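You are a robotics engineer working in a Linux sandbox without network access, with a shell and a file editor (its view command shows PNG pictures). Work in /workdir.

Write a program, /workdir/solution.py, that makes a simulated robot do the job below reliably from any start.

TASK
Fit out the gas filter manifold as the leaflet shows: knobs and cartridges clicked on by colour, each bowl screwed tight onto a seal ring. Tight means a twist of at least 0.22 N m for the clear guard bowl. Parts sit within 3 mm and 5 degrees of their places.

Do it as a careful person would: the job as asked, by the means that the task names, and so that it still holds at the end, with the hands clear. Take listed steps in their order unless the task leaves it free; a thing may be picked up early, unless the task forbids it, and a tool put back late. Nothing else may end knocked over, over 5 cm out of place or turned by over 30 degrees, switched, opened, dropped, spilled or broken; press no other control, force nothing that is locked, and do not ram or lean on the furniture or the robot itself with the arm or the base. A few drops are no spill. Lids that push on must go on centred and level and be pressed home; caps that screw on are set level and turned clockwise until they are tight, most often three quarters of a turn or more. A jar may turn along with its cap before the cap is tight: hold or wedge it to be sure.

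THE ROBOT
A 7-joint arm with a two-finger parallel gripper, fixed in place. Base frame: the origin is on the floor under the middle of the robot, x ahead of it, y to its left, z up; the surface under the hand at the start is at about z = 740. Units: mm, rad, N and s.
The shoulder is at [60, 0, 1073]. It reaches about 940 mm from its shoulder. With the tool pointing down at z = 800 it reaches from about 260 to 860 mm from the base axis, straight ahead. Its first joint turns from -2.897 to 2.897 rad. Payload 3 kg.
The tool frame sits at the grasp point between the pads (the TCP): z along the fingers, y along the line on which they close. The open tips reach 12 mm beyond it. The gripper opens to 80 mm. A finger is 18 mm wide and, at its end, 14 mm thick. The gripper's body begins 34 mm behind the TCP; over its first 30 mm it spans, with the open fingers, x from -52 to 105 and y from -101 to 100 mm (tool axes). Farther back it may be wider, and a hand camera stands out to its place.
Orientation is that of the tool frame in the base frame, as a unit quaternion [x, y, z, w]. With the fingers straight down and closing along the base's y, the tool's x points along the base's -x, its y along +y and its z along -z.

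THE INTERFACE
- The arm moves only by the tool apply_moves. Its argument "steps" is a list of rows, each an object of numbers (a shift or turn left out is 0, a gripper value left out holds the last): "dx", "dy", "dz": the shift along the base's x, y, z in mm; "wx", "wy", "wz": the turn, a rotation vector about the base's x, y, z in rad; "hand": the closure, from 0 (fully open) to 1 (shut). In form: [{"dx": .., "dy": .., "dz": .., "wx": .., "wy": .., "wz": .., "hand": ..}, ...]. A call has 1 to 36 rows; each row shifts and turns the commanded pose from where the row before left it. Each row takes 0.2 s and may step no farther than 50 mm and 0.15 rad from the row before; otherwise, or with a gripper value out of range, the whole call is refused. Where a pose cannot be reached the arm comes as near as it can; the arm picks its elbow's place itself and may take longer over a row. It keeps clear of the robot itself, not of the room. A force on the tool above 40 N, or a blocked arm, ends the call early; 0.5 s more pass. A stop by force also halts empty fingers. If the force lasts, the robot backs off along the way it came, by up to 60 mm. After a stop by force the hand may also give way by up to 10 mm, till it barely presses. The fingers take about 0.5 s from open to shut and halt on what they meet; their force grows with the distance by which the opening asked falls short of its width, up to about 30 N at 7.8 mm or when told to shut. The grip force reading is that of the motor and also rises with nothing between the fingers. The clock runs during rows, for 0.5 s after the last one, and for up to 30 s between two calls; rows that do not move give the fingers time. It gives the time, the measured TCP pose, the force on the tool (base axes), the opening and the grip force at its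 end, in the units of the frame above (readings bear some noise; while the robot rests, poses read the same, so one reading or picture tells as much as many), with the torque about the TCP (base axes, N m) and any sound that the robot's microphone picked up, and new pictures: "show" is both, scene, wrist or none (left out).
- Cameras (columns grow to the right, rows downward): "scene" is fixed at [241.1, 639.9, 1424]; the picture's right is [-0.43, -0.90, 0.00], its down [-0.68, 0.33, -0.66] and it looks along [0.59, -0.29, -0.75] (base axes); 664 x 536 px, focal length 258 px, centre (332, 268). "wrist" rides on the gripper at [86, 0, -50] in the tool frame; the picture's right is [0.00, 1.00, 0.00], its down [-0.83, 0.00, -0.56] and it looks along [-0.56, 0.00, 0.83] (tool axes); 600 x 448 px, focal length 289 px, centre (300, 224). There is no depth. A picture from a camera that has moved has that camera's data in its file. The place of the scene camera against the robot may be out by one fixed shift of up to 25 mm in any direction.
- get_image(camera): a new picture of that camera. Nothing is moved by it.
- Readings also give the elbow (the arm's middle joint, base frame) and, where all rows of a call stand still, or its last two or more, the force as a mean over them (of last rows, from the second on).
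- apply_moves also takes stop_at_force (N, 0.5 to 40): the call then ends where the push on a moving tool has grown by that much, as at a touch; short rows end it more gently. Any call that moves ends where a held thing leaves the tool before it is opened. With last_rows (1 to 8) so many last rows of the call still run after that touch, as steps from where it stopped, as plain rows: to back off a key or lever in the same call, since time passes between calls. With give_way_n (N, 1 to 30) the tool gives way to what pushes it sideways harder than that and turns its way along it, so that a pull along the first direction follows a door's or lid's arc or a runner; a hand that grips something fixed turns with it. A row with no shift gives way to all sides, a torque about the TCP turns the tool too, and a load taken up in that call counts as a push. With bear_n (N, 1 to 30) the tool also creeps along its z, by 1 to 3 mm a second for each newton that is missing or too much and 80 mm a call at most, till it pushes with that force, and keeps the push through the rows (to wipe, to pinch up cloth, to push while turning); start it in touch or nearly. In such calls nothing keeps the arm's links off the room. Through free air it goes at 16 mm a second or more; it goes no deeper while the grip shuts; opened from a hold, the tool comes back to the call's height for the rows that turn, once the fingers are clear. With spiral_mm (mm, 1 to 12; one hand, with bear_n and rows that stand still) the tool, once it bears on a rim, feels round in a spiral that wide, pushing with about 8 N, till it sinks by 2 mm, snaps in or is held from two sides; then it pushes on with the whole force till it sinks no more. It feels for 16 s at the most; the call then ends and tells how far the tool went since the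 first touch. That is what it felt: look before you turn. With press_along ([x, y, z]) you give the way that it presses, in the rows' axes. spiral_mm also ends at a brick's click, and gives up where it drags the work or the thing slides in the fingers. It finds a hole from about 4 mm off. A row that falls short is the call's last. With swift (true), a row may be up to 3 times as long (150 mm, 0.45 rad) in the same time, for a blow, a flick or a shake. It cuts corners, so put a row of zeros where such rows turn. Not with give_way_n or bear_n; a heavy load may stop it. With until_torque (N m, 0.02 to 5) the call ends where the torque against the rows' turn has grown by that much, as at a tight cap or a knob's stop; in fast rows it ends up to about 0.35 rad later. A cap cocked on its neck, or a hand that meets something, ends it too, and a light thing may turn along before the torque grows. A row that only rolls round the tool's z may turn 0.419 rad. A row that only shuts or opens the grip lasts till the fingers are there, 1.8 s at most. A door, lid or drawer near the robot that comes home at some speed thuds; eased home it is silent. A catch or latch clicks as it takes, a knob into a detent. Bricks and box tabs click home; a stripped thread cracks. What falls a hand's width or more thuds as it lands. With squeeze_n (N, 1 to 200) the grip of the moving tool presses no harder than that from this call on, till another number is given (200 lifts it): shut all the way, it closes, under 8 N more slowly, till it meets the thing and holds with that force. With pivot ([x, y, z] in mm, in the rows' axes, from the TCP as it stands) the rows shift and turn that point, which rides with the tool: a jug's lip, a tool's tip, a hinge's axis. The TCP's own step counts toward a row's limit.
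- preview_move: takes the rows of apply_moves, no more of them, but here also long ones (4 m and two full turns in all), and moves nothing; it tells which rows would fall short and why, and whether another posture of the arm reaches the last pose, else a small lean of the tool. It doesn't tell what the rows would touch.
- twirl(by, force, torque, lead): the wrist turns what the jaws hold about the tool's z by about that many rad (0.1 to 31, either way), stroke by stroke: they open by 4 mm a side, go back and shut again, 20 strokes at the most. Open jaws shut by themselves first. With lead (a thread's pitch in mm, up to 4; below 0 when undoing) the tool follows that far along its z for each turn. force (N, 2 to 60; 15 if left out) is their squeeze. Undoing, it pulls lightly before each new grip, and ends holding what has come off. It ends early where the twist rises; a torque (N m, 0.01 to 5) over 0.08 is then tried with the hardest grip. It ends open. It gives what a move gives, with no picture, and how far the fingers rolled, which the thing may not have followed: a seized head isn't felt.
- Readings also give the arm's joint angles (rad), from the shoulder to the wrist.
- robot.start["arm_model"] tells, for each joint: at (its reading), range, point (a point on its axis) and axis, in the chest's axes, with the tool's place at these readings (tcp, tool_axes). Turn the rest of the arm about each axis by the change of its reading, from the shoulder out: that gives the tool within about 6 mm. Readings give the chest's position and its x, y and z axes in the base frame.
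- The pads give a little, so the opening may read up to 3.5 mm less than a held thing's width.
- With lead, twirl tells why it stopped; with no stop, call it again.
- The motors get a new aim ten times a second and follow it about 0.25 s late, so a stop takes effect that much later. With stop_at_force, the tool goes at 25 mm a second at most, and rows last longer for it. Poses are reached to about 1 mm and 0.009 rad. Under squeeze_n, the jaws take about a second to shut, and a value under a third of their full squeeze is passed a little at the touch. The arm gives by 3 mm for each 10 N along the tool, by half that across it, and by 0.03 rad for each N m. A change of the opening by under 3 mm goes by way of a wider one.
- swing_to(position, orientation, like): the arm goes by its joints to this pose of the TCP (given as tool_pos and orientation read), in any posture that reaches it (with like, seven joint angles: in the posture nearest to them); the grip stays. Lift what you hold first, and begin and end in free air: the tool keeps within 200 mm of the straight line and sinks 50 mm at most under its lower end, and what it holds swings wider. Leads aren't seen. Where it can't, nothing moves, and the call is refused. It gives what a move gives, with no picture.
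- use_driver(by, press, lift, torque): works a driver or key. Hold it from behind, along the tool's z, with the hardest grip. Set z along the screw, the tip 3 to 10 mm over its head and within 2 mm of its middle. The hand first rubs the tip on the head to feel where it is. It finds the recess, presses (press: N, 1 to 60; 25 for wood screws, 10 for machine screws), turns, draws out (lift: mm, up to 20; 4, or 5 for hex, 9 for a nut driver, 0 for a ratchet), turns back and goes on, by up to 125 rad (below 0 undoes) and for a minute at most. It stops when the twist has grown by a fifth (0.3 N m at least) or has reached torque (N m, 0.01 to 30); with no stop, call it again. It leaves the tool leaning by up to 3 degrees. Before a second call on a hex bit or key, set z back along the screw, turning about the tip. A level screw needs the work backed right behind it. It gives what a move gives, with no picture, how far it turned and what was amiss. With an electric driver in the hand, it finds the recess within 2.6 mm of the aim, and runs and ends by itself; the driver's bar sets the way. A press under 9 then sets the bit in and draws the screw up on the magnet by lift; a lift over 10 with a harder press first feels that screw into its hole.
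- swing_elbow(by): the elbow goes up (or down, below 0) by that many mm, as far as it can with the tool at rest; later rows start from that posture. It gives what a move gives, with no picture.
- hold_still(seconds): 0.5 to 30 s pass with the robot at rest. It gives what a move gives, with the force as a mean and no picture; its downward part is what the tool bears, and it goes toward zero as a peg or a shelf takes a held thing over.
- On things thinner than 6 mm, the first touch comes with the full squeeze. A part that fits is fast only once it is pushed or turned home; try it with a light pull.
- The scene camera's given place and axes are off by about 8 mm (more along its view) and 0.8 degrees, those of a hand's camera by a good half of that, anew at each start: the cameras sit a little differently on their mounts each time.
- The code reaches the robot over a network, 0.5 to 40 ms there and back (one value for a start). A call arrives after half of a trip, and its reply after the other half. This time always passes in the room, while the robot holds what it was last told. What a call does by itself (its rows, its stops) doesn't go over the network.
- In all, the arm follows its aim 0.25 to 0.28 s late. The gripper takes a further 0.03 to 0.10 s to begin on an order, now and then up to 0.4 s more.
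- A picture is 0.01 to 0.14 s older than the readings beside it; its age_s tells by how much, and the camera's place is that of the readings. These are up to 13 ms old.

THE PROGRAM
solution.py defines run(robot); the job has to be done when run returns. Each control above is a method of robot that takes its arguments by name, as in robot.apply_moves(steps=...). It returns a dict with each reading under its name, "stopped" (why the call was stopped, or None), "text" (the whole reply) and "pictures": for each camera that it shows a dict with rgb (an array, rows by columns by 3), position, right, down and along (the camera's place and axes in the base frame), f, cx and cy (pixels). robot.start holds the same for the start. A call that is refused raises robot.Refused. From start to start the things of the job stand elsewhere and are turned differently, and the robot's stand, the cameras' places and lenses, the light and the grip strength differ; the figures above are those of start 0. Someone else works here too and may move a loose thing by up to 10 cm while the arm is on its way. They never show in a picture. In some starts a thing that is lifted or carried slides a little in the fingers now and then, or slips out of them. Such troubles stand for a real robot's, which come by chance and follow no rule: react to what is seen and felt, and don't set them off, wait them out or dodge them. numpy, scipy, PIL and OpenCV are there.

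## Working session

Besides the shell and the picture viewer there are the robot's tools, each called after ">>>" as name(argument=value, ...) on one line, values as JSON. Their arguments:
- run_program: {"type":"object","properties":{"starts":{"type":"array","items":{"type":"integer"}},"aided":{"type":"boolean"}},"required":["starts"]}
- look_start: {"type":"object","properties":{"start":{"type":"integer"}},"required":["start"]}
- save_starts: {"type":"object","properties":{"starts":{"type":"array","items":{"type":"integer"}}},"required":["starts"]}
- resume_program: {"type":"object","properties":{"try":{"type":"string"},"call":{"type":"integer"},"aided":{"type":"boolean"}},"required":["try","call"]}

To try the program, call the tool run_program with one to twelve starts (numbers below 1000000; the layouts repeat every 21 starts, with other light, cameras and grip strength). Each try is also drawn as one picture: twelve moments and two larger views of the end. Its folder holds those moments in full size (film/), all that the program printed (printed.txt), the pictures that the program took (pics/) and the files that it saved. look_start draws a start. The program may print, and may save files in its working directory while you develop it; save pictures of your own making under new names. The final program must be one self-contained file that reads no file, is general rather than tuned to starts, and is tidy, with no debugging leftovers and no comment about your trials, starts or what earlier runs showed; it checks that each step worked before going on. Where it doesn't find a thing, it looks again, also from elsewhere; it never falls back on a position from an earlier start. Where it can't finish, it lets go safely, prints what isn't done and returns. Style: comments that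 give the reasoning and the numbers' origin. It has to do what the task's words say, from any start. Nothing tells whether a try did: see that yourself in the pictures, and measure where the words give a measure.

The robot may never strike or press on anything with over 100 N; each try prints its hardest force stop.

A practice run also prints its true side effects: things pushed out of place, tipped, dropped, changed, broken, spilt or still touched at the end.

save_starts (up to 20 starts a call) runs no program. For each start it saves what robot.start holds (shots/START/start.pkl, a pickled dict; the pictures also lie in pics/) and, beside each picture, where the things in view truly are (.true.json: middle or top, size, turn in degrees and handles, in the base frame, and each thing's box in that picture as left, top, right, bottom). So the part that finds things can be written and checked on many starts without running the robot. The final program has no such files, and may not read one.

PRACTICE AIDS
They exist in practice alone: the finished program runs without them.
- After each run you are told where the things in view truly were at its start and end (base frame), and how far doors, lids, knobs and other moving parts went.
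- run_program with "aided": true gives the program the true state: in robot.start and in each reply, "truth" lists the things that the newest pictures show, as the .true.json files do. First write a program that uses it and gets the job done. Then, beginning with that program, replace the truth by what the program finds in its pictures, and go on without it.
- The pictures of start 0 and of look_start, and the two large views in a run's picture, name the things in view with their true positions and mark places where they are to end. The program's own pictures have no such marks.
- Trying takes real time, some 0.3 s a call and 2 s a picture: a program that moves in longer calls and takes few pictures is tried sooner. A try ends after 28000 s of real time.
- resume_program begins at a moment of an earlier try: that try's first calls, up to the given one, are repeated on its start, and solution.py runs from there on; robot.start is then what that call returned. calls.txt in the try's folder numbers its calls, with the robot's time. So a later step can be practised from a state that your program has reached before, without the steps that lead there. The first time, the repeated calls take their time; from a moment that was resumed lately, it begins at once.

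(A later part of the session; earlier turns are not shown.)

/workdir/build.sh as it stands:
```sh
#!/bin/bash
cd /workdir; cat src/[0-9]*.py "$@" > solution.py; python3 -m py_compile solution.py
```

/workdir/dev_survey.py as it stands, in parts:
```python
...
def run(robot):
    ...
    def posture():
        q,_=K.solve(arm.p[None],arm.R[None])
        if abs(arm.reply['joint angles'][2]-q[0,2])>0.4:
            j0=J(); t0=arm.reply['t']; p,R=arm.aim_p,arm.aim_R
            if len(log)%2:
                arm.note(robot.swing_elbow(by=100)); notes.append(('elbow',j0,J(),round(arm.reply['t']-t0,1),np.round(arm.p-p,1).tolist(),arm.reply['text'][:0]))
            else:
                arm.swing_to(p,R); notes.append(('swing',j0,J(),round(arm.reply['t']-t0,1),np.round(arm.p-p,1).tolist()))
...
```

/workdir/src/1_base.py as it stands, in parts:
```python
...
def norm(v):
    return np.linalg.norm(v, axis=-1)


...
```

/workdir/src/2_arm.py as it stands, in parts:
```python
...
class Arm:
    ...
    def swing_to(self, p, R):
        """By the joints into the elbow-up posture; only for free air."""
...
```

>>> run_program(starts=[1,3,6,7,8,10,11,12,13], aided=true)

```text
start 1: the program ran to its end; ended at 39 s after 17 calls; force stops 0; side effects: none; picture: runs/011_start1/film.png
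truly, at the start (base frame, mm): blue valve knob middle [482.0, -100.0, 758.0], turned -90.0 degrees; blue oil cartridge middle [528.0, -75.0, 797.0], turned 35.0 degrees; clear guard bowl middle [545.0, 571.0, 809.0], turned 23.0 degrees; orange valve knob middle [478.0, 4.0, 758.0], turned 25.0 degrees; orange water cartridge middle [528.0, -246.0, 787.0], turned 114.0 degrees; clear guard bowl middle [635.0, 466.0, 799.0], turned 5.0 degrees; green valve knob middle [440.0, -156.0, 758.0], turned -173.0 degrees; green oxygen cartridge middle [665.0, -58.0, 787.0], turned -44.0 degrees; clear guard bowl middle [545.0, 440.0, 809.0], turned -93.0 degrees; cartridge board middle [520.0, -100.0, 749.0], turned -90.0 degrees; filter manifold middle [560.0, 210.0, 764.0], turned -90.0 degrees
truly, at the end (base frame, mm): black seal ring middle [470.0, 592.0, 760.0], turned -93.0 degrees; black seal ring middle [466.0, 518.0, 760.0], turned -93.0 degrees; black seal ring middle [462.0, 444.0, 760.0], turned -93.0 degrees; blue valve knob middle [482.0, -100.0, 758.0], turned -90.0 degrees; blue oil cartridge middle [528.0, -75.0, 797.0], turned 35.0 degrees; clear guard bowl middle [545.0, 571.0, 809.0], turned 23.0 degrees; orange valve knob middle [478.0, 4.0, 758.0], turned 25.0 degrees; orange water cartridge middle [528.0, -246.0, 787.0], turned 114.0 degrees; clear guard bowl middle [635.0, 466.0, 799.0], turned 5.0 degrees; green valve knob middle [440.0, -156.0, 758.0], turned -173.0 degrees; green oxygen cartridge middle [665.0, -58.0, 787.0], turned -44.0 degrees; clear guard bowl middle [545.0, 440.0, 809.0], turned -93.0 degrees; bowl board middle [504.0, 516.0, 751.0], turned -93.0 degrees

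start 3: the program ran to its end; ended at 37 s after 16 calls; force stops 0; side effects: none; picture: runs/011_start3/film.png
truly, at the start (base frame, mm): black seal ring middle [482.0, 544.0, 760.0], turned -90.0 degrees; black seal ring middle [482.0, 470.0, 760.0], turned -90.0 degrees; black seal ring middle [482.0, 396.0, 760.0], turned -90.0 degrees; blue valve knob middle [486.0, -128.0, 758.0], turned 77.0 degrees; blue oil cartridge middle [628.0, -112.0, 787.0], turned 97.0 degrees; clear guard bowl middle [658.0, 547.0, 799.0], turned -5.0 degrees; orange valve knob middle [425.0, -88.0, 754.0], turned 155.0 degrees; orange water cartridge middle [545.0, -182.0, 797.0], turned -73.0 degrees; clear guard bowl middle [683.0, 490.0, 761.0], turned -88.0 degrees; green valve knob middle [518.0, -291.0, 748.0], turned 167.0 degrees; green oxygen cartridge middle [569.0, -49.0, 797.0], turned 160.0 degrees; clear guard bowl middle [602.0, 408.0, 809.0], turned -94.0 degrees; filter manifold middle [560.0, 160.0, 764.0], turned -90.0 degrees; bowl board middle [520.0, 470.0, 751.0], turned -90.0 degrees
truly, at the end (base frame, mm): black seal ring middle [482.0, 544.0, 760.0], turned -90.0 degrees; black seal ring middle [482.0, 470.0, 760.0], turned -90.0 degrees; black seal ring middle [482.0, 396.0, 760.0], turned -90.0 degrees; blue valve knob middle [486.0, -128.0, 758.0], turned 77.0 degrees; blue oil cartridge middle [628.0, -112.0, 787.0], turned 97.0 degrees; clear guard bowl middle [658.0, 547.0, 799.0], turned -5.0 degrees; orange valve knob middle [425.0, -88.0, 754.0], turned 155.0 degrees; orange water cartridge middle [545.0, -182.0, 797.0], turned -73.0 degrees; clear guard bowl middle [683.0, 490.0, 761.0], turned -88.0 degrees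; green valve knob middle [518.0, -291.0, 748.0], turned 167.0 degrees; green oxygen cartridge middle [569.0, -49.0, 797.0], turned 160.0 degrees; clear guard bowl middle [602.0, 408.0, 809.0], turned -94.0 degrees; bowl board middle [520.0, 470.0, 751.0], turned -90.0 degrees

start 6: the program ran to its end; ended at 37 s after 15 calls; force stops 0; side effects: none; picture: runs/011_start6/film.png
truly, at the start (base frame, mm): black seal ring middle [516.0, 646.0, 760.0], turned -86.0 degrees; black seal ring middle [521.0, 572.0, 760.0], turned -86.0 degrees; black seal ring middle [526.0, 498.0, 760.0], turned -86.0 degrees; blue valve knob middle [532.0, -50.0, 758.0], turned -90.0 degrees; blue oil cartridge middle [610.0, -32.0, 797.0], turned -59.0 degrees; clear guard bowl middle [689.0, 607.0, 799.0], turned 149.0 degrees; orange valve knob middle [465.0, 28.0, 752.0], turned -89.0 degrees; orange water cartridge middle [600.0, -220.0, 787.0], turned -59.0 degrees; clear guard bowl middle [604.0, 577.0, 809.0], turned -86.0 degrees; green valve knob middle [564.0, -118.0, 758.0], turned 83.0 degrees; green oxygen cartridge middle [682.0, -2.0, 787.0], turned 43.0 degrees; clear guard bowl middle [683.0, 476.0, 799.0], turned -131.0 degrees; cartridge board middle [570.0, -50.0, 749.0], turned -90.0 degrees; filter manifold middle [610.0, 260.0, 764.0], turned -90.0 degrees
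truly, at the end (base frame, mm): black seal ring middle [516.0, 646.0, 760.0], turned -86.0 degrees; black seal ring middle [521.0, 572.0, 760.0], turned -86.0 degrees; black seal ring middle [526.0, 498.0, 760.0], turned -86.0 degrees; blue valve knob middle [532.0, -50.0, 758.0], turned -90.0 degrees; blue oil cartridge middle [610.0, -32.0, 797.0], turned -59.0 degrees; clear guard bowl middle [689.0, 607.0, 799.0], turned 149.0 degrees; orange valve knob middle [465.0, 28.0, 752.0], turned -89.0 degrees; orange water cartridge middle [600.0, -220.0, 787.0], turned -59.0 degrees; clear guard bowl middle [604.0, 577.0, 809.0], turned -86.0 degrees; green valve knob middle [564.0, -118.0, 758.0], turned 83.0 degrees; green oxygen cartridge middle [682.0, -2.0, 787.0], turned 43.0 degrees; clear guard bowl middle [683.0, 476.0, 799.0], turned -131.0 degrees; bowl board middle [558.0, 574.0, 751.0], turned -86.0 degrees

start 7: the program ran to its end; ended at 42 s after 18 calls; force stops 0; side effects: none; picture: runs/011_start7/film.png
truly, at the start (base frame, mm): black seal ring middle [527.0, 577.0, 760.0], turned -94.0 degrees; black seal ring middle [522.0, 503.0, 760.0], turned -94.0 degrees; black seal ring middle [518.0, 429.0, 760.0], turned -94.0 degrees; blue valve knob middle [446.0, -91.0, 748.0], turned 105.0 degrees; blue oil cartridge middle [603.0, -73.0, 797.0], turned 134.0 degrees; clear guard bowl middle [697.0, 638.0, 799.0], turned -115.0 degrees; orange valve knob middle [476.0, -25.0, 754.0], turned -162.0 degrees; orange water cartridge middle [616.0, -206.0, 797.0], turned -33.0 degrees; clear guard bowl middle [694.0, 568.0, 799.0], turned 99.0 degrees; green valve knob middle [462.0, -202.0, 748.0], turned 67.0 degrees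; green oxygen cartridge middle [603.0, 3.0, 797.0], turned -66.0 degrees; clear guard bowl middle [670.0, 437.0, 799.0], turned -173.0 degrees; cartridge board middle [570.0, -100.0, 749.0], turned -90.0 degrees
truly, at the end (base frame, mm): black seal ring middle [527.0, 577.0, 760.0], turned -94.0 degrees; black seal ring middle [522.0, 503.0, 760.0], turned -94.0 degrees; black seal ring middle [518.0, 429.0, 760.0], turned -94.0 degrees; blue valve knob middle [446.0, -91.0, 748.0], turned 105.0 degrees; blue oil cartridge middle [603.0, -73.0, 797.0], turned 134.0 degrees; clear guard bowl middle [697.0, 638.0, 799.0], turned -115.0 degrees; orange valve knob middle [476.0, -25.0, 754.0], turned -162.0 degrees; orange water cartridge middle [616.0, -206.0, 797.0], turned -33.0 degrees; clear guard bowl middle [694.0, 568.0, 799.0], turned 99.0 degrees; green valve knob middle [462.0, -202.0, 748.0], turned 67.0 degrees; green oxygen cartridge middle [603.0, 3.0, 797.0], turned -66.0 degrees; clear guard bowl middle [670.0, 437.0, 799.0], turned -173.0 degrees; bowl board middle [560.0, 501.0, 751.0], turned -94.0 degrees

start 8: the program ran to its end; ended at 40 s after 17 calls; force stops 0; side effects: none; picture: runs/011_start8/film.png
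truly, at the start (base frame, mm): black seal ring middle [45.0, 707.0, 760.0], turned -47.0 degrees; black seal ring middle [95.0, 653.0, 760.0], turned -47.0 degrees; black seal ring middle [146.0, 600.0, 760.0], turned -47.0 degrees; blue valve knob middle [530.0, 238.0, 758.0], turned 73.0 degrees; blue oil cartridge middle [621.0, 280.0, 797.0], turned 149.0 degrees; clear guard bowl middle [90.0, 783.0, 809.0], turned 43.0 degrees; orange valve knob middle [403.0, 267.0, 753.0], turned 151.0 degrees; orange water cartridge middle [691.0, 275.0, 787.0], turned -105.0 degrees; clear guard bowl middle [191.0, 795.0, 799.0], turned 145.0 degrees; green valve knob middle [595.0, 140.0, 748.0], turned -149.0 degrees; green oxygen cartridge middle [522.0, 474.0, 753.0], turned -39.0 degrees; clear guard bowl middle [194.0, 653.0, 809.0], turned 27.0 degrees; filter manifold middle [354.0, 509.0, 764.0], turned -45.0 degrees; cartridge board middle [544.0, 262.0, 749.0], turned -45.0 degrees; bowl board middle [123.0, 680.0, 751.0], turned -47.0 degrees
truly, at the end (base frame, mm): black seal ring middle [45.0, 707.0, 760.0], turned -47.0 degrees; black seal ring middle [95.0, 653.0, 760.0], turned -47.0 degrees; black seal ring middle [146.0, 600.0, 760.0], turned -47.0 degrees; blue valve knob middle [530.0, 238.0, 758.0], turned 73.0 degrees; blue oil cartridge middle [621.0, 280.0, 797.0], turned 149.0 degrees; clear guard bowl middle [90.0, 783.0, 809.0], turned 43.0 degrees; orange valve knob middle [403.0, 267.0, 753.0], turned 151.0 degrees; orange water cartridge middle [691.0, 275.0, 787.0], turned -105.0 degrees; clear guard bowl middle [191.0, 795.0, 799.0], turned 145.0 degrees; green valve knob middle [595.0, 140.0, 748.0], turned -149.0 degrees; green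 oxygen cartridge middle [522.0, 474.0, 753.0], turned -39.0 degrees; clear guard bowl middle [194.0, 653.0, 809.0], turned 27.0 degrees; bowl board middle [123.0, 680.0, 751.0], turned -47.0 degrees

start 10: the program ran to its end; ended at 41 s after 17 calls; force stops 0; side effects: none; picture: runs/011_start10/film.png
truly, at the start (base frame, mm): black seal ring middle [85.0, 764.0, 760.0], turned -39.0 degrees; black seal ring middle [142.0, 717.0, 760.0], turned -39.0 degrees; black seal ring middle [200.0, 670.0, 760.0], turned -39.0 degrees; blue valve knob middle [595.0, 248.0, 754.0], turned 150.0 degrees; blue oil cartridge middle [648.0, 332.0, 797.0], turned -42.0 degrees; clear guard bowl middle [116.0, 855.0, 809.0], turned 33.0 degrees; orange valve knob middle [543.0, 322.0, 758.0], turned -68.0 degrees; orange water cartridge middle [725.0, 298.0, 797.0], turned -17.0 degrees; clear guard bowl middle [285.0, 828.0, 799.0], turned 32.0 degrees; green valve knob middle [661.0, 218.0, 758.0], turned -143.0 degrees; green oxygen cartridge middle [594.0, 388.0, 797.0], turned -33.0 degrees; clear guard bowl middle [363.0, 762.0, 761.0], turned -75.0 degrees; bowl board middle [167.0, 746.0, 751.0], turned -39.0 degrees
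truly, at the end (base frame, mm): black seal ring middle [85.0, 764.0, 760.0], turned -39.0 degrees; black seal ring middle [142.0, 717.0, 760.0], turned -39.0 degrees; black seal ring middle [200.0, 670.0, 760.0], turned -39.0 degrees; blue valve knob middle [595.0, 248.0, 754.0], turned 150.0 degrees; blue oil cartridge middle [648.0, 332.0, 797.0], turned -42.0 degrees; clear guard bowl middle [116.0, 855.0, 809.0], turned 33.0 degrees; orange valve knob middle [543.0, 322.0, 758.0], turned -68.0 degrees; orange water cartridge middle [725.0, 298.0, 797.0], turned -17.0 degrees; clear guard bowl middle [285.0, 828.0, 799.0], turned 32.0 degrees; green valve knob middle [661.0, 218.0, 758.0], turned -143.0 degrees; green oxygen cartridge middle [594.0, 388.0, 797.0], turned -33.0 degrees; clear guard bowl middle [363.0, 762.0, 761.0], turned -75.0 degrees; bowl board middle [167.0, 746.0, 751.0], turned -39.0 degrees

start 11: the program ran to its end; ended at 36 s after 15 calls; force stops 0; side effects: none; picture: runs/011_start11/film.png
truly, at the start (base frame, mm): black seal ring middle [528.0, 536.0, 760.0], turned -91.0 degrees; black seal ring middle [527.0, 462.0, 760.0], turned -91.0 degrees; black seal ring middle [526.0, 388.0, 760.0], turned -91.0 degrees; blue valve knob middle [467.0, -140.0, 752.0], turned -95.0 degrees; blue oil cartridge middle [580.0, -161.0, 797.0], turned 25.0 degrees; clear guard bowl middle [604.0, 641.0, 762.0], turned -178.0 degrees; orange valve knob middle [553.0, -84.0, 758.0], turned -122.0 degrees; orange water cartridge middle [585.0, -281.0, 787.0], turned -87.0 degrees; clear guard bowl middle [621.0, 437.0, 809.0], turned -7.0 degrees; green valve knob middle [483.0, -284.0, 748.0], turned -162.0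 degrees; green oxygen cartridge middle [683.0, -84.0, 787.0], turned 143.0 degrees; clear guard bowl middle [711.0, 404.0, 799.0], turned -60.0 degrees; filter manifold middle [610.0, 160.0, 764.0], turned -90.0 degrees; cartridge board middle [570.0, -150.0, 749.0], turned -90.0 degrees
truly, at the end (base frame, mm): black seal ring middle [528.0, 536.0, 760.0], turned -91.0 degrees; black seal ring middle [527.0, 462.0, 760.0], turned -91.0 degrees; black seal ring middle [526.0, 388.0, 760.0], turned -91.0 degrees; blue valve knob middle [467.0, -140.0, 752.0], turned -95.0 degrees; blue oil cartridge middle [580.0, -161.0, 797.0], turned 25.0 degrees; clear guard bowl middle [604.0, 641.0, 762.0], turned -178.0 degrees; orange valve knob middle [553.0, -84.0, 758.0], turned -122.0 degrees; orange water cartridge middle [585.0, -281.0, 787.0], turned -87.0 degrees; clear guard bowl middle [621.0, 437.0, 809.0], turned -7.0 degrees; green valve knob middle [483.0, -284.0, 748.0], turned -162.0 degrees; green oxygen cartridge middle [683.0, -84.0, 787.0], turned 143.0 degrees; clear guard bowl middle [711.0, 404.0, 799.0], turned -60.0 degrees; bowl board middle [565.0, 462.0, 751.0], turned -91.0 degrees

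start 12: the program ran to its end; ended at 36 s after 14 calls; force stops 0; side effects: none; picture: runs/011_start12/film.png
truly, at the start (base frame, mm): black seal ring middle [96.0, 656.0, 760.0], turned -45.0 degrees; blue valve knob middle [498.0, 302.0, 758.0], turned -97.0 degrees; blue oil cartridge middle [560.0, 339.0, 797.0], turned 22.0 degrees; clear guard bowl middle [95.0, 827.0, 809.0], turned 88.0 degrees; orange valve knob middle [433.0, 316.0, 758.0], turned -37.0 degrees; orange water cartridge middle [683.0, 246.0, 787.0], turned 129.0 degrees; clear guard bowl middle [188.0, 839.0, 762.0], turned -43.0 degrees; green valve knob middle [593.0, 234.0, 758.0], turned 35.0 degrees; green oxygen cartridge middle [461.0, 365.0, 797.0], turned -51.0 degrees; clear guard bowl middle [224.0, 740.0, 799.0], turned 120.0 degrees; cartridge board middle [515.0, 302.0, 749.0], turned -37.0 degrees; filter manifold middle [318.0, 544.0, 764.0], turned -45.0 degrees
truly, at the end (base frame, mm): black seal ring middle [-8.0, 761.0, 760.0], turned -45.0 degrees; black seal ring middle [44.0, 709.0, 760.0], turned -45.0 degrees; black seal ring middle [96.0, 656.0, 760.0], turned -45.0 degrees; blue valve knob middle [498.0, 302.0, 758.0], turned -97.0 degrees; blue oil cartridge middle [560.0, 339.0, 797.0], turned 22.0 degrees; clear guard bowl middle [95.0, 827.0, 809.0], turned 88.0 degrees; orange valve knob middle [433.0, 316.0, 758.0], turned -37.0 degrees; orange water cartridge middle [683.0, 246.0, 787.0], turned 129.0 degrees; clear guard bowl middle [188.0, 839.0, 762.0], turned -43.0 degrees; green valve knob middle [593.0, 234.0, 758.0], turned 35.0 degrees; green oxygen cartridge middle [461.0, 365.0, 797.0], turned -51.0 degrees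; clear guard bowl middle [224.0, 740.0, 799.0], turned 120.0 degrees; bowl board middle [71.0, 735.0, 751.0], turned -45.0 degrees

start 13: the program ran to its end; ended at 39 s after 17 calls; force stops 0; side effects: none; picture: runs/011_start13/film.png
truly, at the start (base frame, mm): black seal ring middle [493.0, 659.0, 760.0], turned -98.0 degrees; black seal ring middle [483.0, 586.0, 760.0], turned -98.0 degrees; black seal ring middle [473.0, 512.0, 760.0], turned -98.0 degrees; blue valve knob middle [483.0, -23.0, 758.0], turned 110.0 degrees; blue oil cartridge middle [586.0, -24.0, 797.0], turned 134.0 degrees; clear guard bowl middle [533.0, 718.0, 799.0], turned -167.0 degrees; orange valve knob middle [391.0, 36.0, 748.0], turned 98.0 degrees; orange water cartridge middle [608.0, -216.0, 753.0], turned -176.0 degrees; clear guard bowl middle [626.0, 558.0, 799.0], turned 107.0 degrees; green valve knob middle [530.0, -169.0, 753.0], turned 173.0 degrees; green oxygen cartridge middle [534.0, 55.0, 797.0], turned 76.0 degrees; clear guard bowl middle [541.0, 513.0, 809.0], turned 12.0 degrees; bowl board middle [520.0, 580.0, 751.0], turned -98.0 degrees; filter manifold middle [560.0, 260.0, 764.0], turned -90.0 degrees
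truly, at the end (base frame, mm): black seal ring middle [493.0, 659.0, 760.0], turned -98.0 degrees; black seal ring middle [483.0, 586.0, 760.0], turned -98.0 degrees; black seal ring middle [473.0, 512.0, 760.0], turned -98.0 degrees; blue valve knob middle [483.0, -23.0, 758.0], turned 110.0 degrees; blue oil cartridge middle [586.0, -24.0, 797.0], turned 134.0 degrees; clear guard bowl middle [533.0, 718.0, 799.0], turned -167.0 degrees; orange valve knob middle [391.0, 36.0, 748.0], turned 98.0 degrees; orange water cartridge middle [608.0, -216.0, 753.0], turned -176.0 degrees; clear guard bowl middle [626.0, 558.0, 799.0], turned 107.0 degrees; green valve knob middle [530.0, -169.0, 753.0], turned 173.0 degrees; green oxygen cartridge middle [534.0, 55.0, 797.0], turned 76.0 degrees; clear guard bowl middle [541.0, 513.0, 809.0], turned 12.0 degrees; bowl board middle [520.0, 580.0, 751.0], turned -98.0 degrees
```

```bash
cd /workdir; cat runs/011_start*/notes.txt; ls -la --time-style=full-iso runs/011_start*/log.pkl | awk '{print $7,$9}'
```

```text
('elbow', [0.14, -0.34, -0.41, 2.49, -0.16, 0.97, -0.16], [0.14, -0.34, -0.41, 2.49, -0.16, 0.97, -0.16], 0.8, [0.6, 0.1, -0.4], '')
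('elbow', [0.39, -0.14, -0.42, 2.25, -0.01, 1.04, 1.31], [0.39, -0.15, -0.42, 2.25, -0.02, 1.04, 1.31], 0.9, [1.6, -1.5, -1.5], '')
('swing', [0.38, -0.65, -0.59, 2.68, -0.44, 0.96, 0.34], [-0.22, -0.56, 0.0, 2.7, -0.0, 0.89, 0.01], 1.8, [-0.1, 0.2, -0.1])('elbow', [1.08, 0.44, -0.5, 1.54, 0.26, 1.24, 1.09], [0.76, 0.4, -0.1, 1.55, 0.09, 1.22, 1.2], 1.4, [1.3, 2.8, 0.5], '')('swing', [0.25, -0.4, -0.53, 2.52, -0.26, 0.88, 0.2], [-0.28, -0.35, -0.01, 2.53, -0.01, 0.86, 0.01], 1.7, [0.1, 0.2, -0.1])('elbow', [0.79, 0.29, -0.44, 1.97, 0.51, 1.16, 0.8], [0.79, 0.29, -0.44, 1.97, 0.51, 1.16, 0.8], 0.9, [-0.2, -0.7, 0.2], '')
('swing', [1.01, 0.15, -0.43, 2.2, 0.15, 0.82, 1.2], [0.59, 0.13, -0.0, 2.21, 0.06, 0.81, 1.26], 1.6, [0.0, -0.2, 0.3])
('swing', [0.29, -0.64, -0.42, 2.72, -0.31, 0.93, 0.24], [-0.13, -0.59, -0.0, 2.72, -0.0, 0.9, 0.01], 1.5, [0.3, 0.4, 0.1])('swing', [0.29, -0.6, -0.59, 2.64, -0.41, 0.95, 0.32], [-0.31, -0.51, -0.01, 2.67, -0.0, 0.87, 0.0], 1.8, [-0.1, -0.1, -0.3])
('elbow', [0.3, 0.44, 0.4, 1.53, -0.23, 1.24, -1.11], [0.3, 0.44, 0.4, 1.53, -0.23, 1.24, -1.11], 0.9, [1.1, -0.2, 0.6], '')('swing', [0.38, -0.46, -0.49, 2.58, -0.28, 0.89, 0.22], [-0.12, -0.41, -0.0, 2.59, 0.0, 0.86, -0.0], 1.7, [0.0, -0.6, -0.0])('elbow', [0.24, -0.48, -0.89, 2.46, -0.42, 1.04, -0.36], [-0.08, -0.35, -0.59, 2.47, -0.23, 0.98, -0.51], 1.2, [-1.5, -0.6, 0.1], '')
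('swing', [0.36, 0.0, -0.4, 2.09, 0.06, 1.06, 1.24], [0.36, 0.0, -0.4, 2.09, 0.06, 1.06, 1.24], 1.5, [0.2, -0.1, 0.8])
('elbow', [0.3, -0.44, -0.49, 2.56, -0.27, 0.88, 0.2], [0.12, -0.4, -0.31, 2.57, -0.17, 0.86, 0.12], 1.1, [0.0, 0.4, -1.2], '')('elbow', [1.09, 0.1, -0.45, 1.98, 0.1, 1.09, 1.2], [1.09, 0.1, -0.45, 1.98, 0.1, 1.09, 1.2], 0.9, [-1.5, -1.4, -1.6], '')
('swing', [1.09, -0.34, -0.58, 2.47, -0.25, 0.87, 0.19], [0.48, -0.29, 0.01, 2.47, 0.0, 0.85, 0.0], 1.8, [-0.2, -0.2, 0.1])
('elbow', [1.02, 0.62, 0.48, 1.27, -0.33, 1.34, -1.08], [1.3, 0.57, 0.07, 1.28, -0.09, 1.31, -1.2], 1.4, [-1.0, -0.2, -0.7], '')17:10:48.472193761 runs/011_start1/log.pkl
17:10:52.096193886 runs/011_start10/log.pkl
17:10:44.764193633 runs/011_start11/log.pkl
17:10:44.788193634 runs/011_start12/log.pkl
17:11:12.708194596 runs/011_start13/log.pkl
17:11:33.104195299 runs/011_start3/log.pkl
17:11:07.508194417 runs/011_start6/log.pkl
17:11:12.820194600 runs/011_start7/log.pkl
17:11:11.804194565 runs/011_start8/log.pkl
```

```bash
cd /workdir; sed -i 's/if len(log)%2:/if 0:/' dev_survey.py; ./build.sh dev_survey.py
```

```text
(no output)
```

>>> run_program(starts=[23,30,35,36,37,38,39,40,41], aided=true)

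```text
start 23: the program ran to its end; ended at 36 s after 14 calls; force stops 0; side effects: none; picture: runs/012_start23/film.png
truly, at the start (base frame, mm): black seal ring middle [482.0, 544.0, 760.0], turned -90.0 degrees; black seal ring middle [482.0, 470.0, 760.0], turned -90.0 degrees; black seal ring middle [482.0, 396.0, 760.0], turned -90.0 degrees; blue valve knob middle [441.0, -143.0, 758.0], turned 92.0 degrees; blue oil cartridge middle [644.0, -194.0, 787.0], turned -87.0 degrees; clear guard bowl middle [631.0, 533.0, 799.0], turned 157.0 degrees; orange valve knob middle [433.0, -88.0, 758.0], turned -143.0 degrees; orange water cartridge middle [635.0, -240.0, 787.0], turned -116.0 degrees; clear guard bowl middle [655.0, 434.0, 799.0], turned -24.0 degrees; green valve knob middle [504.0, -320.0, 748.0], turned 167.0 degrees; green oxygen cartridge middle [641.0, -85.0, 787.0], turned -102.0 degrees; clear guard bowl middle [566.0, 396.0, 809.0], turned -90.0 degrees; cartridge board middle [465.0, -141.0, 749.0], turned -98.0 degrees; filter manifold middle [560.0, 160.0, 764.0], turned -90.0 degrees
truly, at the end (base frame, mm): black seal ring middle [482.0, 544.0, 760.0], turned -90.0 degrees; black seal ring middle [482.0, 470.0, 760.0], turned -90.0 degrees; black seal ring middle [482.0, 396.0, 760.0], turned -90.0 degrees; clear guard bowl middle [631.0, 533.0, 799.0], turned 157.0 degrees; clear guard bowl middle [655.0, 434.0, 799.0], turned -24.0 degrees; green oxygen cartridge middle [641.0, -85.0, 787.0], turned -102.0 degrees; clear guard bowl middle [566.0, 396.0, 809.0], turned -90.0 degrees; bowl board middle [520.0, 470.0, 751.0], turned -90.0 degrees

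start 30: the program ran to its end; ended at 36 s after 15 calls; force stops 0; side effects: none; picture: runs/012_start30/film.png
truly, at the start (base frame, mm): black seal ring middle [531.0, 604.0, 760.0], turned -90.0 degrees; black seal ring middle [531.0, 530.0, 760.0], turned -90.0 degrees; black seal ring middle [531.0, 456.0, 760.0], turned -90.0 degrees; blue valve knob middle [490.0, -122.0, 758.0], turned -92.0 degrees; blue oil cartridge middle [640.0, -98.0, 797.0], turned -3.0 degrees; clear guard bowl middle [674.0, 666.0, 799.0], turned 47.0 degrees; orange valve knob middle [474.0, -24.0, 753.0], turned 49.0 degrees; orange water cartridge middle [625.0, -234.0, 787.0], turned 137.0 degrees; clear guard bowl middle [685.0, 511.0, 799.0], turned 79.0 degrees; green valve knob middle [571.0, -236.0, 748.0], turned -66.0 degrees; green oxygen cartridge middle [648.0, -45.0, 797.0], turned -79.0 degrees; clear guard bowl middle [618.0, 488.0, 809.0], turned -96.0 degrees; filter manifold middle [610.0, 210.0, 764.0], turned -90.0 degrees; bowl board middle [569.0, 530.0, 751.0], turned -90.0 degrees
truly, at the end (base frame, mm): black seal ring middle [531.0, 604.0, 760.0], turned -90.0 degrees; black seal ring middle [531.0, 530.0, 760.0], turned -90.0 degrees; black seal ring middle [531.0, 456.0, 760.0], turned -90.0 degrees; blue valve knob middle [490.0, -122.0, 758.0], turned -92.0 degrees; blue oil cartridge middle [640.0, -98.0, 797.0], turned -3.0 degrees; clear guard bowl middle [674.0, 666.0, 799.0], turned 47.0 degrees; orange valve knob middle [474.0, -24.0, 753.0], turned 49.0 degrees; orange water cartridge middle [625.0, -234.0, 787.0], turned 137.0 degrees; clear guard bowl middle [685.0, 511.0, 799.0], turned 79.0 degrees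; green valve knob middle [571.0, -236.0, 748.0], turned -66.0 degrees; green oxygen cartridge middle [648.0, -45.0, 797.0], turned -79.0 degrees; clear guard bowl middle [618.0, 488.0, 809.0], turned -96.0 degrees; bowl board middle [569.0, 530.0, 751.0], turned -90.0 degrees

start 35: the program ran to its end; ended at 38 s after 16 calls; force stops 0; side effects: none; picture: runs/012_start35/film.png
truly, at the start (base frame, mm): black seal ring middle [68.0, 666.0, 760.0], turned -44.0 degrees; black seal ring middle [121.0, 614.0, 760.0], turned -44.0 degrees; black seal ring middle [174.0, 562.0, 760.0], turned -44.0 degrees; blue valve knob middle [567.0, 195.0, 758.0], turned 107.0 degrees; blue oil cartridge middle [648.0, 311.0, 787.0], turned -13.0 degrees; clear guard bowl middle [158.0, 820.0, 799.0], turned 9.0 degrees; orange valve knob middle [478.0, 171.0, 748.0], turned -26.0 degrees; orange water cartridge middle [700.0, 174.0, 797.0], turned -60.0 degrees; clear guard bowl middle [230.0, 720.0, 799.0], turned -67.0 degrees; green valve knob middle [569.0, 107.0, 758.0], turned -155.0 degrees; green oxygen cartridge middle [535.0, 279.0, 797.0], turned -86.0 degrees; clear guard bowl middle [228.0, 609.0, 809.0], turned -172.0 degrees; filter manifold middle [389.0, 474.0, 764.0], turned -45.0 degrees; cartridge board middle [584.0, 204.0, 749.0], turned -47.0 degrees; bowl board middle [147.0, 641.0, 751.0], turned -44.0 degrees
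truly, at the end (base frame, mm): black seal ring middle [68.0, 666.0, 760.0], turned -44.0 degrees; black seal ring middle [121.0, 614.0, 760.0], turned -44.0 degrees; black seal ring middle [174.0, 562.0, 760.0], turned -44.0 degrees; blue valve knob middle [567.0, 195.0, 758.0], turned 107.0 degrees; blue oil cartridge middle [648.0, 311.0, 787.0], turned -13.0 degrees; clear guard bowl middle [158.0, 820.0, 799.0], turned 9.0 degrees; orange valve knob middle [478.0, 171.0, 748.0], turned -26.0 degrees; orange water cartridge middle [700.0, 174.0, 797.0], turned -60.0 degrees; clear guard bowl middle [230.0, 720.0, 799.0], turned -67.0 degrees; green valve knob middle [569.0, 107.0, 758.0], turned -155.0 degrees; green oxygen cartridge middle [535.0, 279.0, 797.0], turned -86.0 degrees; clear guard bowl middle [228.0, 609.0, 809.0], turned -172.0 degrees; bowl board middle [147.0, 641.0, 751.0], turned -44.0 degrees

start 36: the program ran to its end; ended at 38 s after 16 calls; force stops 0; side effects: none; picture: runs/012_start36/film.png
truly, at the start (base frame, mm): black seal ring middle [75.0, 715.0, 760.0], turned -44.0 degrees; black seal ring middle [128.0, 663.0, 760.0], turned -44.0 degrees; black seal ring middle [180.0, 611.0, 760.0], turned -44.0 degrees; blue valve knob middle [548.0, 194.0, 754.0], turned -27.0 degrees; blue oil cartridge middle [660.0, 273.0, 797.0], turned -128.0 degrees; clear guard bowl middle [153.0, 857.0, 799.0], turned 162.0 degrees; orange valve knob middle [493.0, 221.0, 752.0], turned -37.0 degrees; orange water cartridge middle [760.0, 183.0, 787.0], turned 64.0 degrees; clear guard bowl middle [265.0, 806.0, 761.0], turned 129.0 degrees; green valve knob middle [663.0, 161.0, 758.0], turned 59.0 degrees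; green oxygen cartridge middle [543.0, 335.0, 797.0], turned 46.0 degrees; clear guard bowl middle [254.0, 642.0, 809.0], turned 121.0 degrees; cartridge board middle [615.0, 262.0, 749.0], turned -45.0 degrees
truly, at the end (base frame, mm): black seal ring middle [75.0, 715.0, 760.0], turned -44.0 degrees; black seal ring middle [128.0, 663.0, 760.0], turned -44.0 degrees; black seal ring middle [180.0, 611.0, 760.0], turned -44.0 degrees; blue valve knob middle [548.0, 194.0, 754.0], turned -27.0 degrees; blue oil cartridge middle [660.0, 273.0, 797.0], turned -128.0 degrees; clear guard bowl middle [153.0, 857.0, 799.0], turned 162.0 degrees; orange valve knob middle [493.0, 221.0, 752.0], turned -37.0 degrees; orange water cartridge middle [760.0, 183.0, 787.0], turned 64.0 degrees; clear guard bowl middle [265.0, 806.0, 761.0], turned 129.0 degrees; green valve knob middle [663.0, 161.0, 758.0], turned 59.0 degrees; green oxygen cartridge middle [543.0, 335.0, 797.0], turned 46.0 degrees; clear guard bowl middle [254.0, 642.0, 809.0], turned 121.0 degrees; bowl board middle [154.0, 690.0, 751.0], turned -44.0 degrees

start 37: the program ran to its end; ended at 37 s after 15 calls; force stops 0; side effects: none; picture: runs/012_start37/film.png
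truly, at the start (base frame, mm): black seal ring middle [508.0, 598.0, 760.0], turned -84.0 degrees; black seal ring middle [516.0, 524.0, 760.0], turned -84.0 degrees; black seal ring middle [524.0, 451.0, 760.0], turned -84.0 degrees; blue valve knob middle [549.0, -56.0, 758.0], turned 78.0 degrees; blue oil cartridge middle [708.0, -90.0, 787.0], turned 52.0 degrees; clear guard bowl middle [716.0, 557.0, 799.0], turned -157.0 degrees; orange valve knob middle [483.0, -2.0, 758.0], turned 131.0 degrees; orange water cartridge middle [688.0, -214.0, 787.0], turned -36.0 degrees; clear guard bowl middle [686.0, 490.0, 799.0], turned -172.0 degrees; green valve knob middle [520.0, -199.0, 758.0], turned 65.0 degrees; green oxygen cartridge middle [701.0, 5.0, 787.0], turned -103.0 degrees; clear guard bowl middle [607.0, 459.0, 809.0], turned -84.0 degrees; filter manifold middle [610.0, 210.0, 764.0], turned -90.0 degrees; bowl board middle [553.0, 528.0, 751.0], turned -84.0 degrees
truly, at the end (base frame, mm): black seal ring middle [508.0, 598.0, 760.0], turned -84.0 degrees; black seal ring middle [516.0, 524.0, 760.0], turned -84.0 degrees; black seal ring middle [524.0, 451.0, 760.0], turned -84.0 degrees; blue valve knob middle [549.0, -56.0, 758.0], turned 78.0 degrees; blue oil cartridge middle [708.0, -90.0, 787.0], turned 52.0 degrees; clear guard bowl middle [716.0, 557.0, 799.0], turned -157.0 degrees; orange valve knob middle [483.0, -2.0, 758.0], turned 131.0 degrees; orange water cartridge middle [688.0, -214.0, 787.0], turned -36.0 degrees; clear guard bowl middle [686.0, 490.0, 799.0], turned -172.0 degrees; green valve knob middle [520.0, -199.0, 758.0], turned 65.0 degrees; green oxygen cartridge middle [701.0, 5.0, 787.0], turned -103.0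 degrees; clear guard bowl middle [607.0, 459.0, 809.0], turned -84.0 degrees; bowl board middle [553.0, 528.0, 751.0], turned -84.0 degrees

start 38: the program ran to its end; ended at 37 s after 15 calls; force stops 0; side effects: none; picture: runs/012_start38/film.png
truly, at the start (base frame, mm): black seal ring middle [60.0, 691.0, 760.0], turned -43.0 degrees; black seal ring middle [113.0, 640.0, 760.0], turned -43.0 degrees; black seal ring middle [167.0, 590.0, 760.0], turned -43.0 degrees; blue valve knob middle [489.0, 157.0, 748.0], turned -34.0 degrees; blue oil cartridge middle [675.0, 258.0, 797.0], turned 169.0 degrees; clear guard bowl middle [66.0, 784.0, 799.0], turned -77.0 degrees; orange valve knob middle [448.0, 211.0, 748.0], turned 127.0 degrees; orange water cartridge middle [685.0, 187.0, 797.0], turned -154.0 degrees; clear guard bowl middle [214.0, 826.0, 761.0], turned 140.0 degrees; green valve knob middle [661.0, 81.0, 748.0], turned -70.0 degrees; green oxygen cartridge middle [578.0, 286.0, 797.0], turned 143.0 degrees; clear guard bowl middle [259.0, 744.0, 799.0], turned 56.0 degrees; filter manifold middle [389.0, 474.0, 764.0], turned -45.0 degrees; bowl board middle [139.0, 668.0, 751.0], turned -43.0 degrees
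truly, at the end (base frame, mm): black seal ring middle [60.0, 691.0, 760.0], turned -43.0 degrees; black seal ring middle [113.0, 640.0, 760.0], turned -43.0 degrees; black seal ring middle [167.0, 590.0, 760.0], turned -43.0 degrees; blue valve knob middle [489.0, 157.0, 748.0], turned -34.0 degrees; blue oil cartridge middle [675.0, 258.0, 797.0], turned 169.0 degrees; clear guard bowl middle [66.0, 784.0, 799.0], turned -77.0 degrees; orange valve knob middle [448.0, 211.0, 748.0], turned 127.0 degrees; orange water cartridge middle [685.0, 187.0, 797.0], turned -154.0 degrees; clear guard bowl middle [214.0, 826.0, 761.0], turned 140.0 degrees; green valve knob middle [661.0, 81.0, 748.0], turned -70.0 degrees; green oxygen cartridge middle [578.0, 286.0, 797.0], turned 143.0 degrees; clear guard bowl middle [259.0, 744.0, 799.0], turned 56.0 degrees; bowl board middle [139.0, 668.0, 751.0], turned -43.0 degrees

start 39: the program ran to its end; ended at 36 s after 15 calls; force stops 0; side effects: none; picture: runs/012_start39/film.png
truly, at the start (base frame, mm): black seal ring middle [482.0, 644.0, 760.0], turned -90.0 degrees; black seal ring middle [482.0, 570.0, 760.0], turned -90.0 degrees; black seal ring middle [482.0, 496.0, 760.0], turned -90.0 degrees; blue valve knob middle [453.0, -42.0, 758.0], turned -80.0 degrees; blue oil cartridge middle [536.0, -28.0, 797.0], turned -80.0 degrees; clear guard bowl middle [651.0, 692.0, 799.0], turned -128.0 degrees; orange valve knob middle [439.0, 2.0, 758.0], turned 155.0 degrees; orange water cartridge middle [659.0, -72.0, 787.0], turned 144.0 degrees; clear guard bowl middle [632.0, 617.0, 799.0], turned 58.0 degrees; green valve knob middle [544.0, -190.0, 748.0], turned 106.0 degrees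; green oxygen cartridge middle [659.0, -14.0, 787.0], turned -5.0 degrees; clear guard bowl middle [658.0, 489.0, 799.0], turned 94.0 degrees; cartridge board middle [491.0, -35.0, 749.0], turned -80.0 degrees; filter manifold middle [560.0, 260.0, 764.0], turned -90.0 degrees
truly, at the end (base frame, mm): black seal ring middle [482.0, 644.0, 760.0], turned -90.0 degrees; black seal ring middle [482.0, 570.0, 760.0], turned -90.0 degrees; black seal ring middle [482.0, 496.0, 760.0], turned -90.0 degrees; blue valve knob middle [453.0, -42.0, 758.0], turned -80.0 degrees; blue oil cartridge middle [536.0, -28.0, 797.0], turned -80.0 degrees; clear guard bowl middle [651.0, 692.0, 799.0], turned -128.0 degrees; orange valve knob middle [439.0, 2.0, 758.0], turned 155.0 degrees; orange water cartridge middle [659.0, -72.0, 787.0], turned 144.0 degrees; clear guard bowl middle [632.0, 617.0, 799.0], turned 58.0 degrees; green valve knob middle [544.0, -190.0, 748.0], turned 106.0 degrees; green oxygen cartridge middle [659.0, -14.0, 787.0], turned -5.0 degrees; clear guard bowl middle [658.0, 489.0, 799.0], turned 94.0 degrees; bowl board middle [520.0, 570.0, 751.0], turned -90.0 degrees

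start 40: the program ran to its end; ended at 39 s after 16 calls; force stops 0; side effects: none; picture: runs/012_start40/film.png
truly, at the start (base frame, mm): black seal ring middle [-13.0, 759.0, 760.0], turned -44.0 degrees; black seal ring middle [40.0, 707.0, 760.0], turned -44.0 degrees; black seal ring middle [93.0, 655.0, 760.0], turned -44.0 degrees; blue valve knob middle [482.0, 312.0, 758.0], turned 10.0 degrees; blue oil cartridge middle [597.0, 361.0, 753.0], turned 133.0 degrees; clear guard bowl middle [146.0, 844.0, 799.0], turned -172.0 degrees; orange valve knob middle [394.0, 294.0, 758.0], turned -15.0 degrees; orange water cartridge middle [667.0, 231.0, 787.0], turned 46.0 degrees; clear guard bowl middle [90.0, 745.0, 809.0], turned 139.0 degrees; green valve knob middle [480.0, 193.0, 758.0], turned 115.0 degrees; green oxygen cartridge middle [554.0, 433.0, 787.0], turned -123.0 degrees; clear guard bowl middle [250.0, 778.0, 761.0], turned -47.0 degrees; bowl board middle [67.0, 734.0, 751.0], turned -44.0 degrees; filter manifold middle [318.0, 544.0, 764.0], turned -45.0 degrees
truly, at the end (base frame, mm): black seal ring middle [-13.0, 759.0, 760.0], turned -44.0 degrees; black seal ring middle [40.0, 707.0, 760.0], turned -44.0 degrees; black seal ring middle [93.0, 655.0, 760.0], turned -44.0 degrees; blue valve knob middle [482.0, 312.0, 758.0], turned 10.0 degrees; blue oil cartridge middle [597.0, 361.0, 753.0], turned 133.0 degrees; clear guard bowl middle [146.0, 844.0, 799.0], turned -172.0 degrees; orange valve knob middle [394.0, 294.0, 758.0], turned -15.0 degrees; orange water cartridge middle [667.0, 231.0, 787.0], turned 46.0 degrees; clear guard bowl middle [90.0, 745.0, 809.0], turned 139.0 degrees; green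 valve knob middle [480.0, 193.0, 758.0], turned 115.0 degrees; green oxygen cartridge middle [554.0, 433.0, 787.0], turned -123.0 degrees; clear guard bowl middle [250.0, 778.0, 761.0], turned -47.0 degrees; bowl board middle [67.0, 734.0, 751.0], turned -44.0 degrees

start 41: the program ran to its end; ended at 45 s after 19 calls; force stops 0; side effects: none; picture: runs/012_start41/film.png
truly, at the start (base frame, mm): black seal ring middle [503.0, 605.0, 760.0], turned -79.0 degrees; black seal ring middle [518.0, 533.0, 760.0], turned -79.0 degrees; black seal ring middle [532.0, 460.0, 760.0], turned -79.0 degrees; blue valve knob middle [593.0, -77.0, 758.0], turned 66.0 degrees; blue oil cartridge middle [686.0, -71.0, 787.0], turned 149.0 degrees; clear guard bowl middle [708.0, 615.0, 799.0], turned -44.0 degrees; orange valve knob middle [552.0, -30.0, 758.0], turned 56.0 degrees; orange water cartridge middle [692.0, -140.0, 787.0], turned -166.0 degrees; clear guard bowl middle [588.0, 527.0, 809.0], turned 162.0 degrees; green valve knob middle [583.0, -242.0, 748.0], turned 109.0 degrees; green oxygen cartridge middle [669.0, -4.0, 787.0], turned -6.0 degrees; clear guard bowl middle [712.0, 398.0, 799.0], turned -178.0 degrees; cartridge board middle [566.0, -96.0, 749.0], turned -92.0 degrees
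truly, at the end (base frame, mm): black seal ring middle [503.0, 605.0, 760.0], turned -79.0 degrees; black seal ring middle [518.0, 533.0, 760.0], turned -79.0 degrees; black seal ring middle [532.0, 460.0, 760.0], turned -79.0 degrees; blue valve knob middle [593.0, -77.0, 758.0], turned 66.0 degrees; blue oil cartridge middle [686.0, -71.0, 787.0], turned 149.0 degrees; clear guard bowl middle [708.0, 615.0, 799.0], turned -44.0 degrees; orange valve knob middle [552.0, -30.0, 758.0], turned 56.0 degrees; orange water cartridge middle [692.0, -140.0, 787.0], turned -166.0 degrees; clear guard bowl middle [588.0, 527.0, 809.0], turned 162.0 degrees; green valve knob middle [583.0, -242.0, 748.0], turned 109.0 degrees; green oxygen cartridge middle [669.0, -4.0, 787.0], turned -6.0 degrees; clear guard bowl middle [712.0, 398.0, 799.0], turned -178.0 degrees; bowl board middle [555.0, 540.0, 751.0], turned -79.0 degrees
```

```bash
cd /workdir; cat > data.py <<'E'
import pickle,glob,numpy as np
def logs():
    fs=sorted(glob.glob('runs/009_*/log.pkl')+glob.glob('runs/011_*/log.pkl')+glob.glob('runs/012_*/log.pkl'),key=lambda f:int(f.split('start')[1].split('/')[0])%21)
    return {int(f.split('start')[1].split('/')[0])%21:f for f in fs}
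def load(k):
    L=pickle.load(open(logs()[k],'rb')); T={}
    for o in L:
        for t in o['truth']:
            if not any(u['name']==t['name'] and np.abs(np.subtract(u['centre'],t['centre'])).max()<4 for u in T.values()): T[len(T)]=t
    return L,list(T.values())
E
cat > col.py <<'E'
from data import *
import cv2,collections
from scipy.spatial.transform import Rotation as Ro
S=collections.defaultdict(list)
def samp(o,X):
    c=o['pictures']['wrist']; C=np.array([c['right'],c['down'],c['along']]).T
    Y=(X-c['position'])@C; u=Y[:2]/Y[2]*c['f']+[c['cx']-.5,c['cy']-.5]
    if Y[2]<50 or u[0]<3 or u[0]>596 or u[1]<3 or u[1]>305: return None
    x,y=np.round(u).astype(int); return np.median(c['rgb'][y-1:y+2,x-1:x+2].reshape(-1,3),0)
for k in range(21):
    L,T=load(k); m=[t for t in T if 'manifold' in t['name']][0]; Rm=Ro.from_euler('z',m['yaw']+90,degrees=True).as_matrix(); c=np.r_[m['centre'][:2],740]
    rng=np.random.default_rng(0)
    for o in L[1:]:
        cam=np.array(o['pictures']['wrist']['position'])
        def add(n,X):
            v=samp(o,X)
            if v is not None: S[n].append(np.r_[v,k])
        for y in(-44,44): add('top',c+Rm@[30,y,26])
        for i in range(8): add('table',c+Rm@[rng.uniform(-250,-90),rng.uniform(-150,150),0])
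        for t in T:
            p=np.array(t['centre']); w=cam-p; w[2]=0; w/=np.linalg.norm(w); n=t['name'].split()
            if t['tilt']>2: continue
            if n[-1]=='cartridge': add(n[0]+'_top',p+[0,0,47.5]); add(n[0]+'_body',p+12*w+[0,0,-12])
            if n[-1]=='knob': add('knobdisc',p+[0,0,8.5]); add(n[0]+'_side',p+12*w+[0,0,3])
            if n[-1]=='bowl': add('captop',p+[0,0,59.5]); add('capside',p+21*w+[0,0,51]); add('collar',p+22*w+[0,0,-50])
            if n[-1]=='ring': add('ring',p+20*w+[0,0,1]);add('pedestal',p+[0,0,2])
            if n[-1]=='board': 
                for d in(-37,37): add('board',np.r_[p[:2],750]+Rm@[-10,d,0])
for n,v in S.items():
    v=np.array(v); l=np.log(v[:,:3]+8); f=np.c_[l[:,0]-l[:,1],l[:,2]-l[:,1],l.mean(1)]
    print(n.ljust(12),len(v),' | '.join(' '.join(f'{x:5.2f}' for x in np.percentile(f[:,j],[3,15,50,85,97])) for j in range(3)))
for n in('table','top','board'):
  v=np.array(S[n]); print(n,[np.median(v[v[:,3]==k,:3],0).astype(int).tolist() for k in range(21)])
E
python3 col.py
```

```text
Traceback (most recent call last):
  File "/workdir/col.py", line 22, in <module>
    if t['tilt']>2: continue
       ~^^^^^^^^
KeyError: 'tilt'
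```

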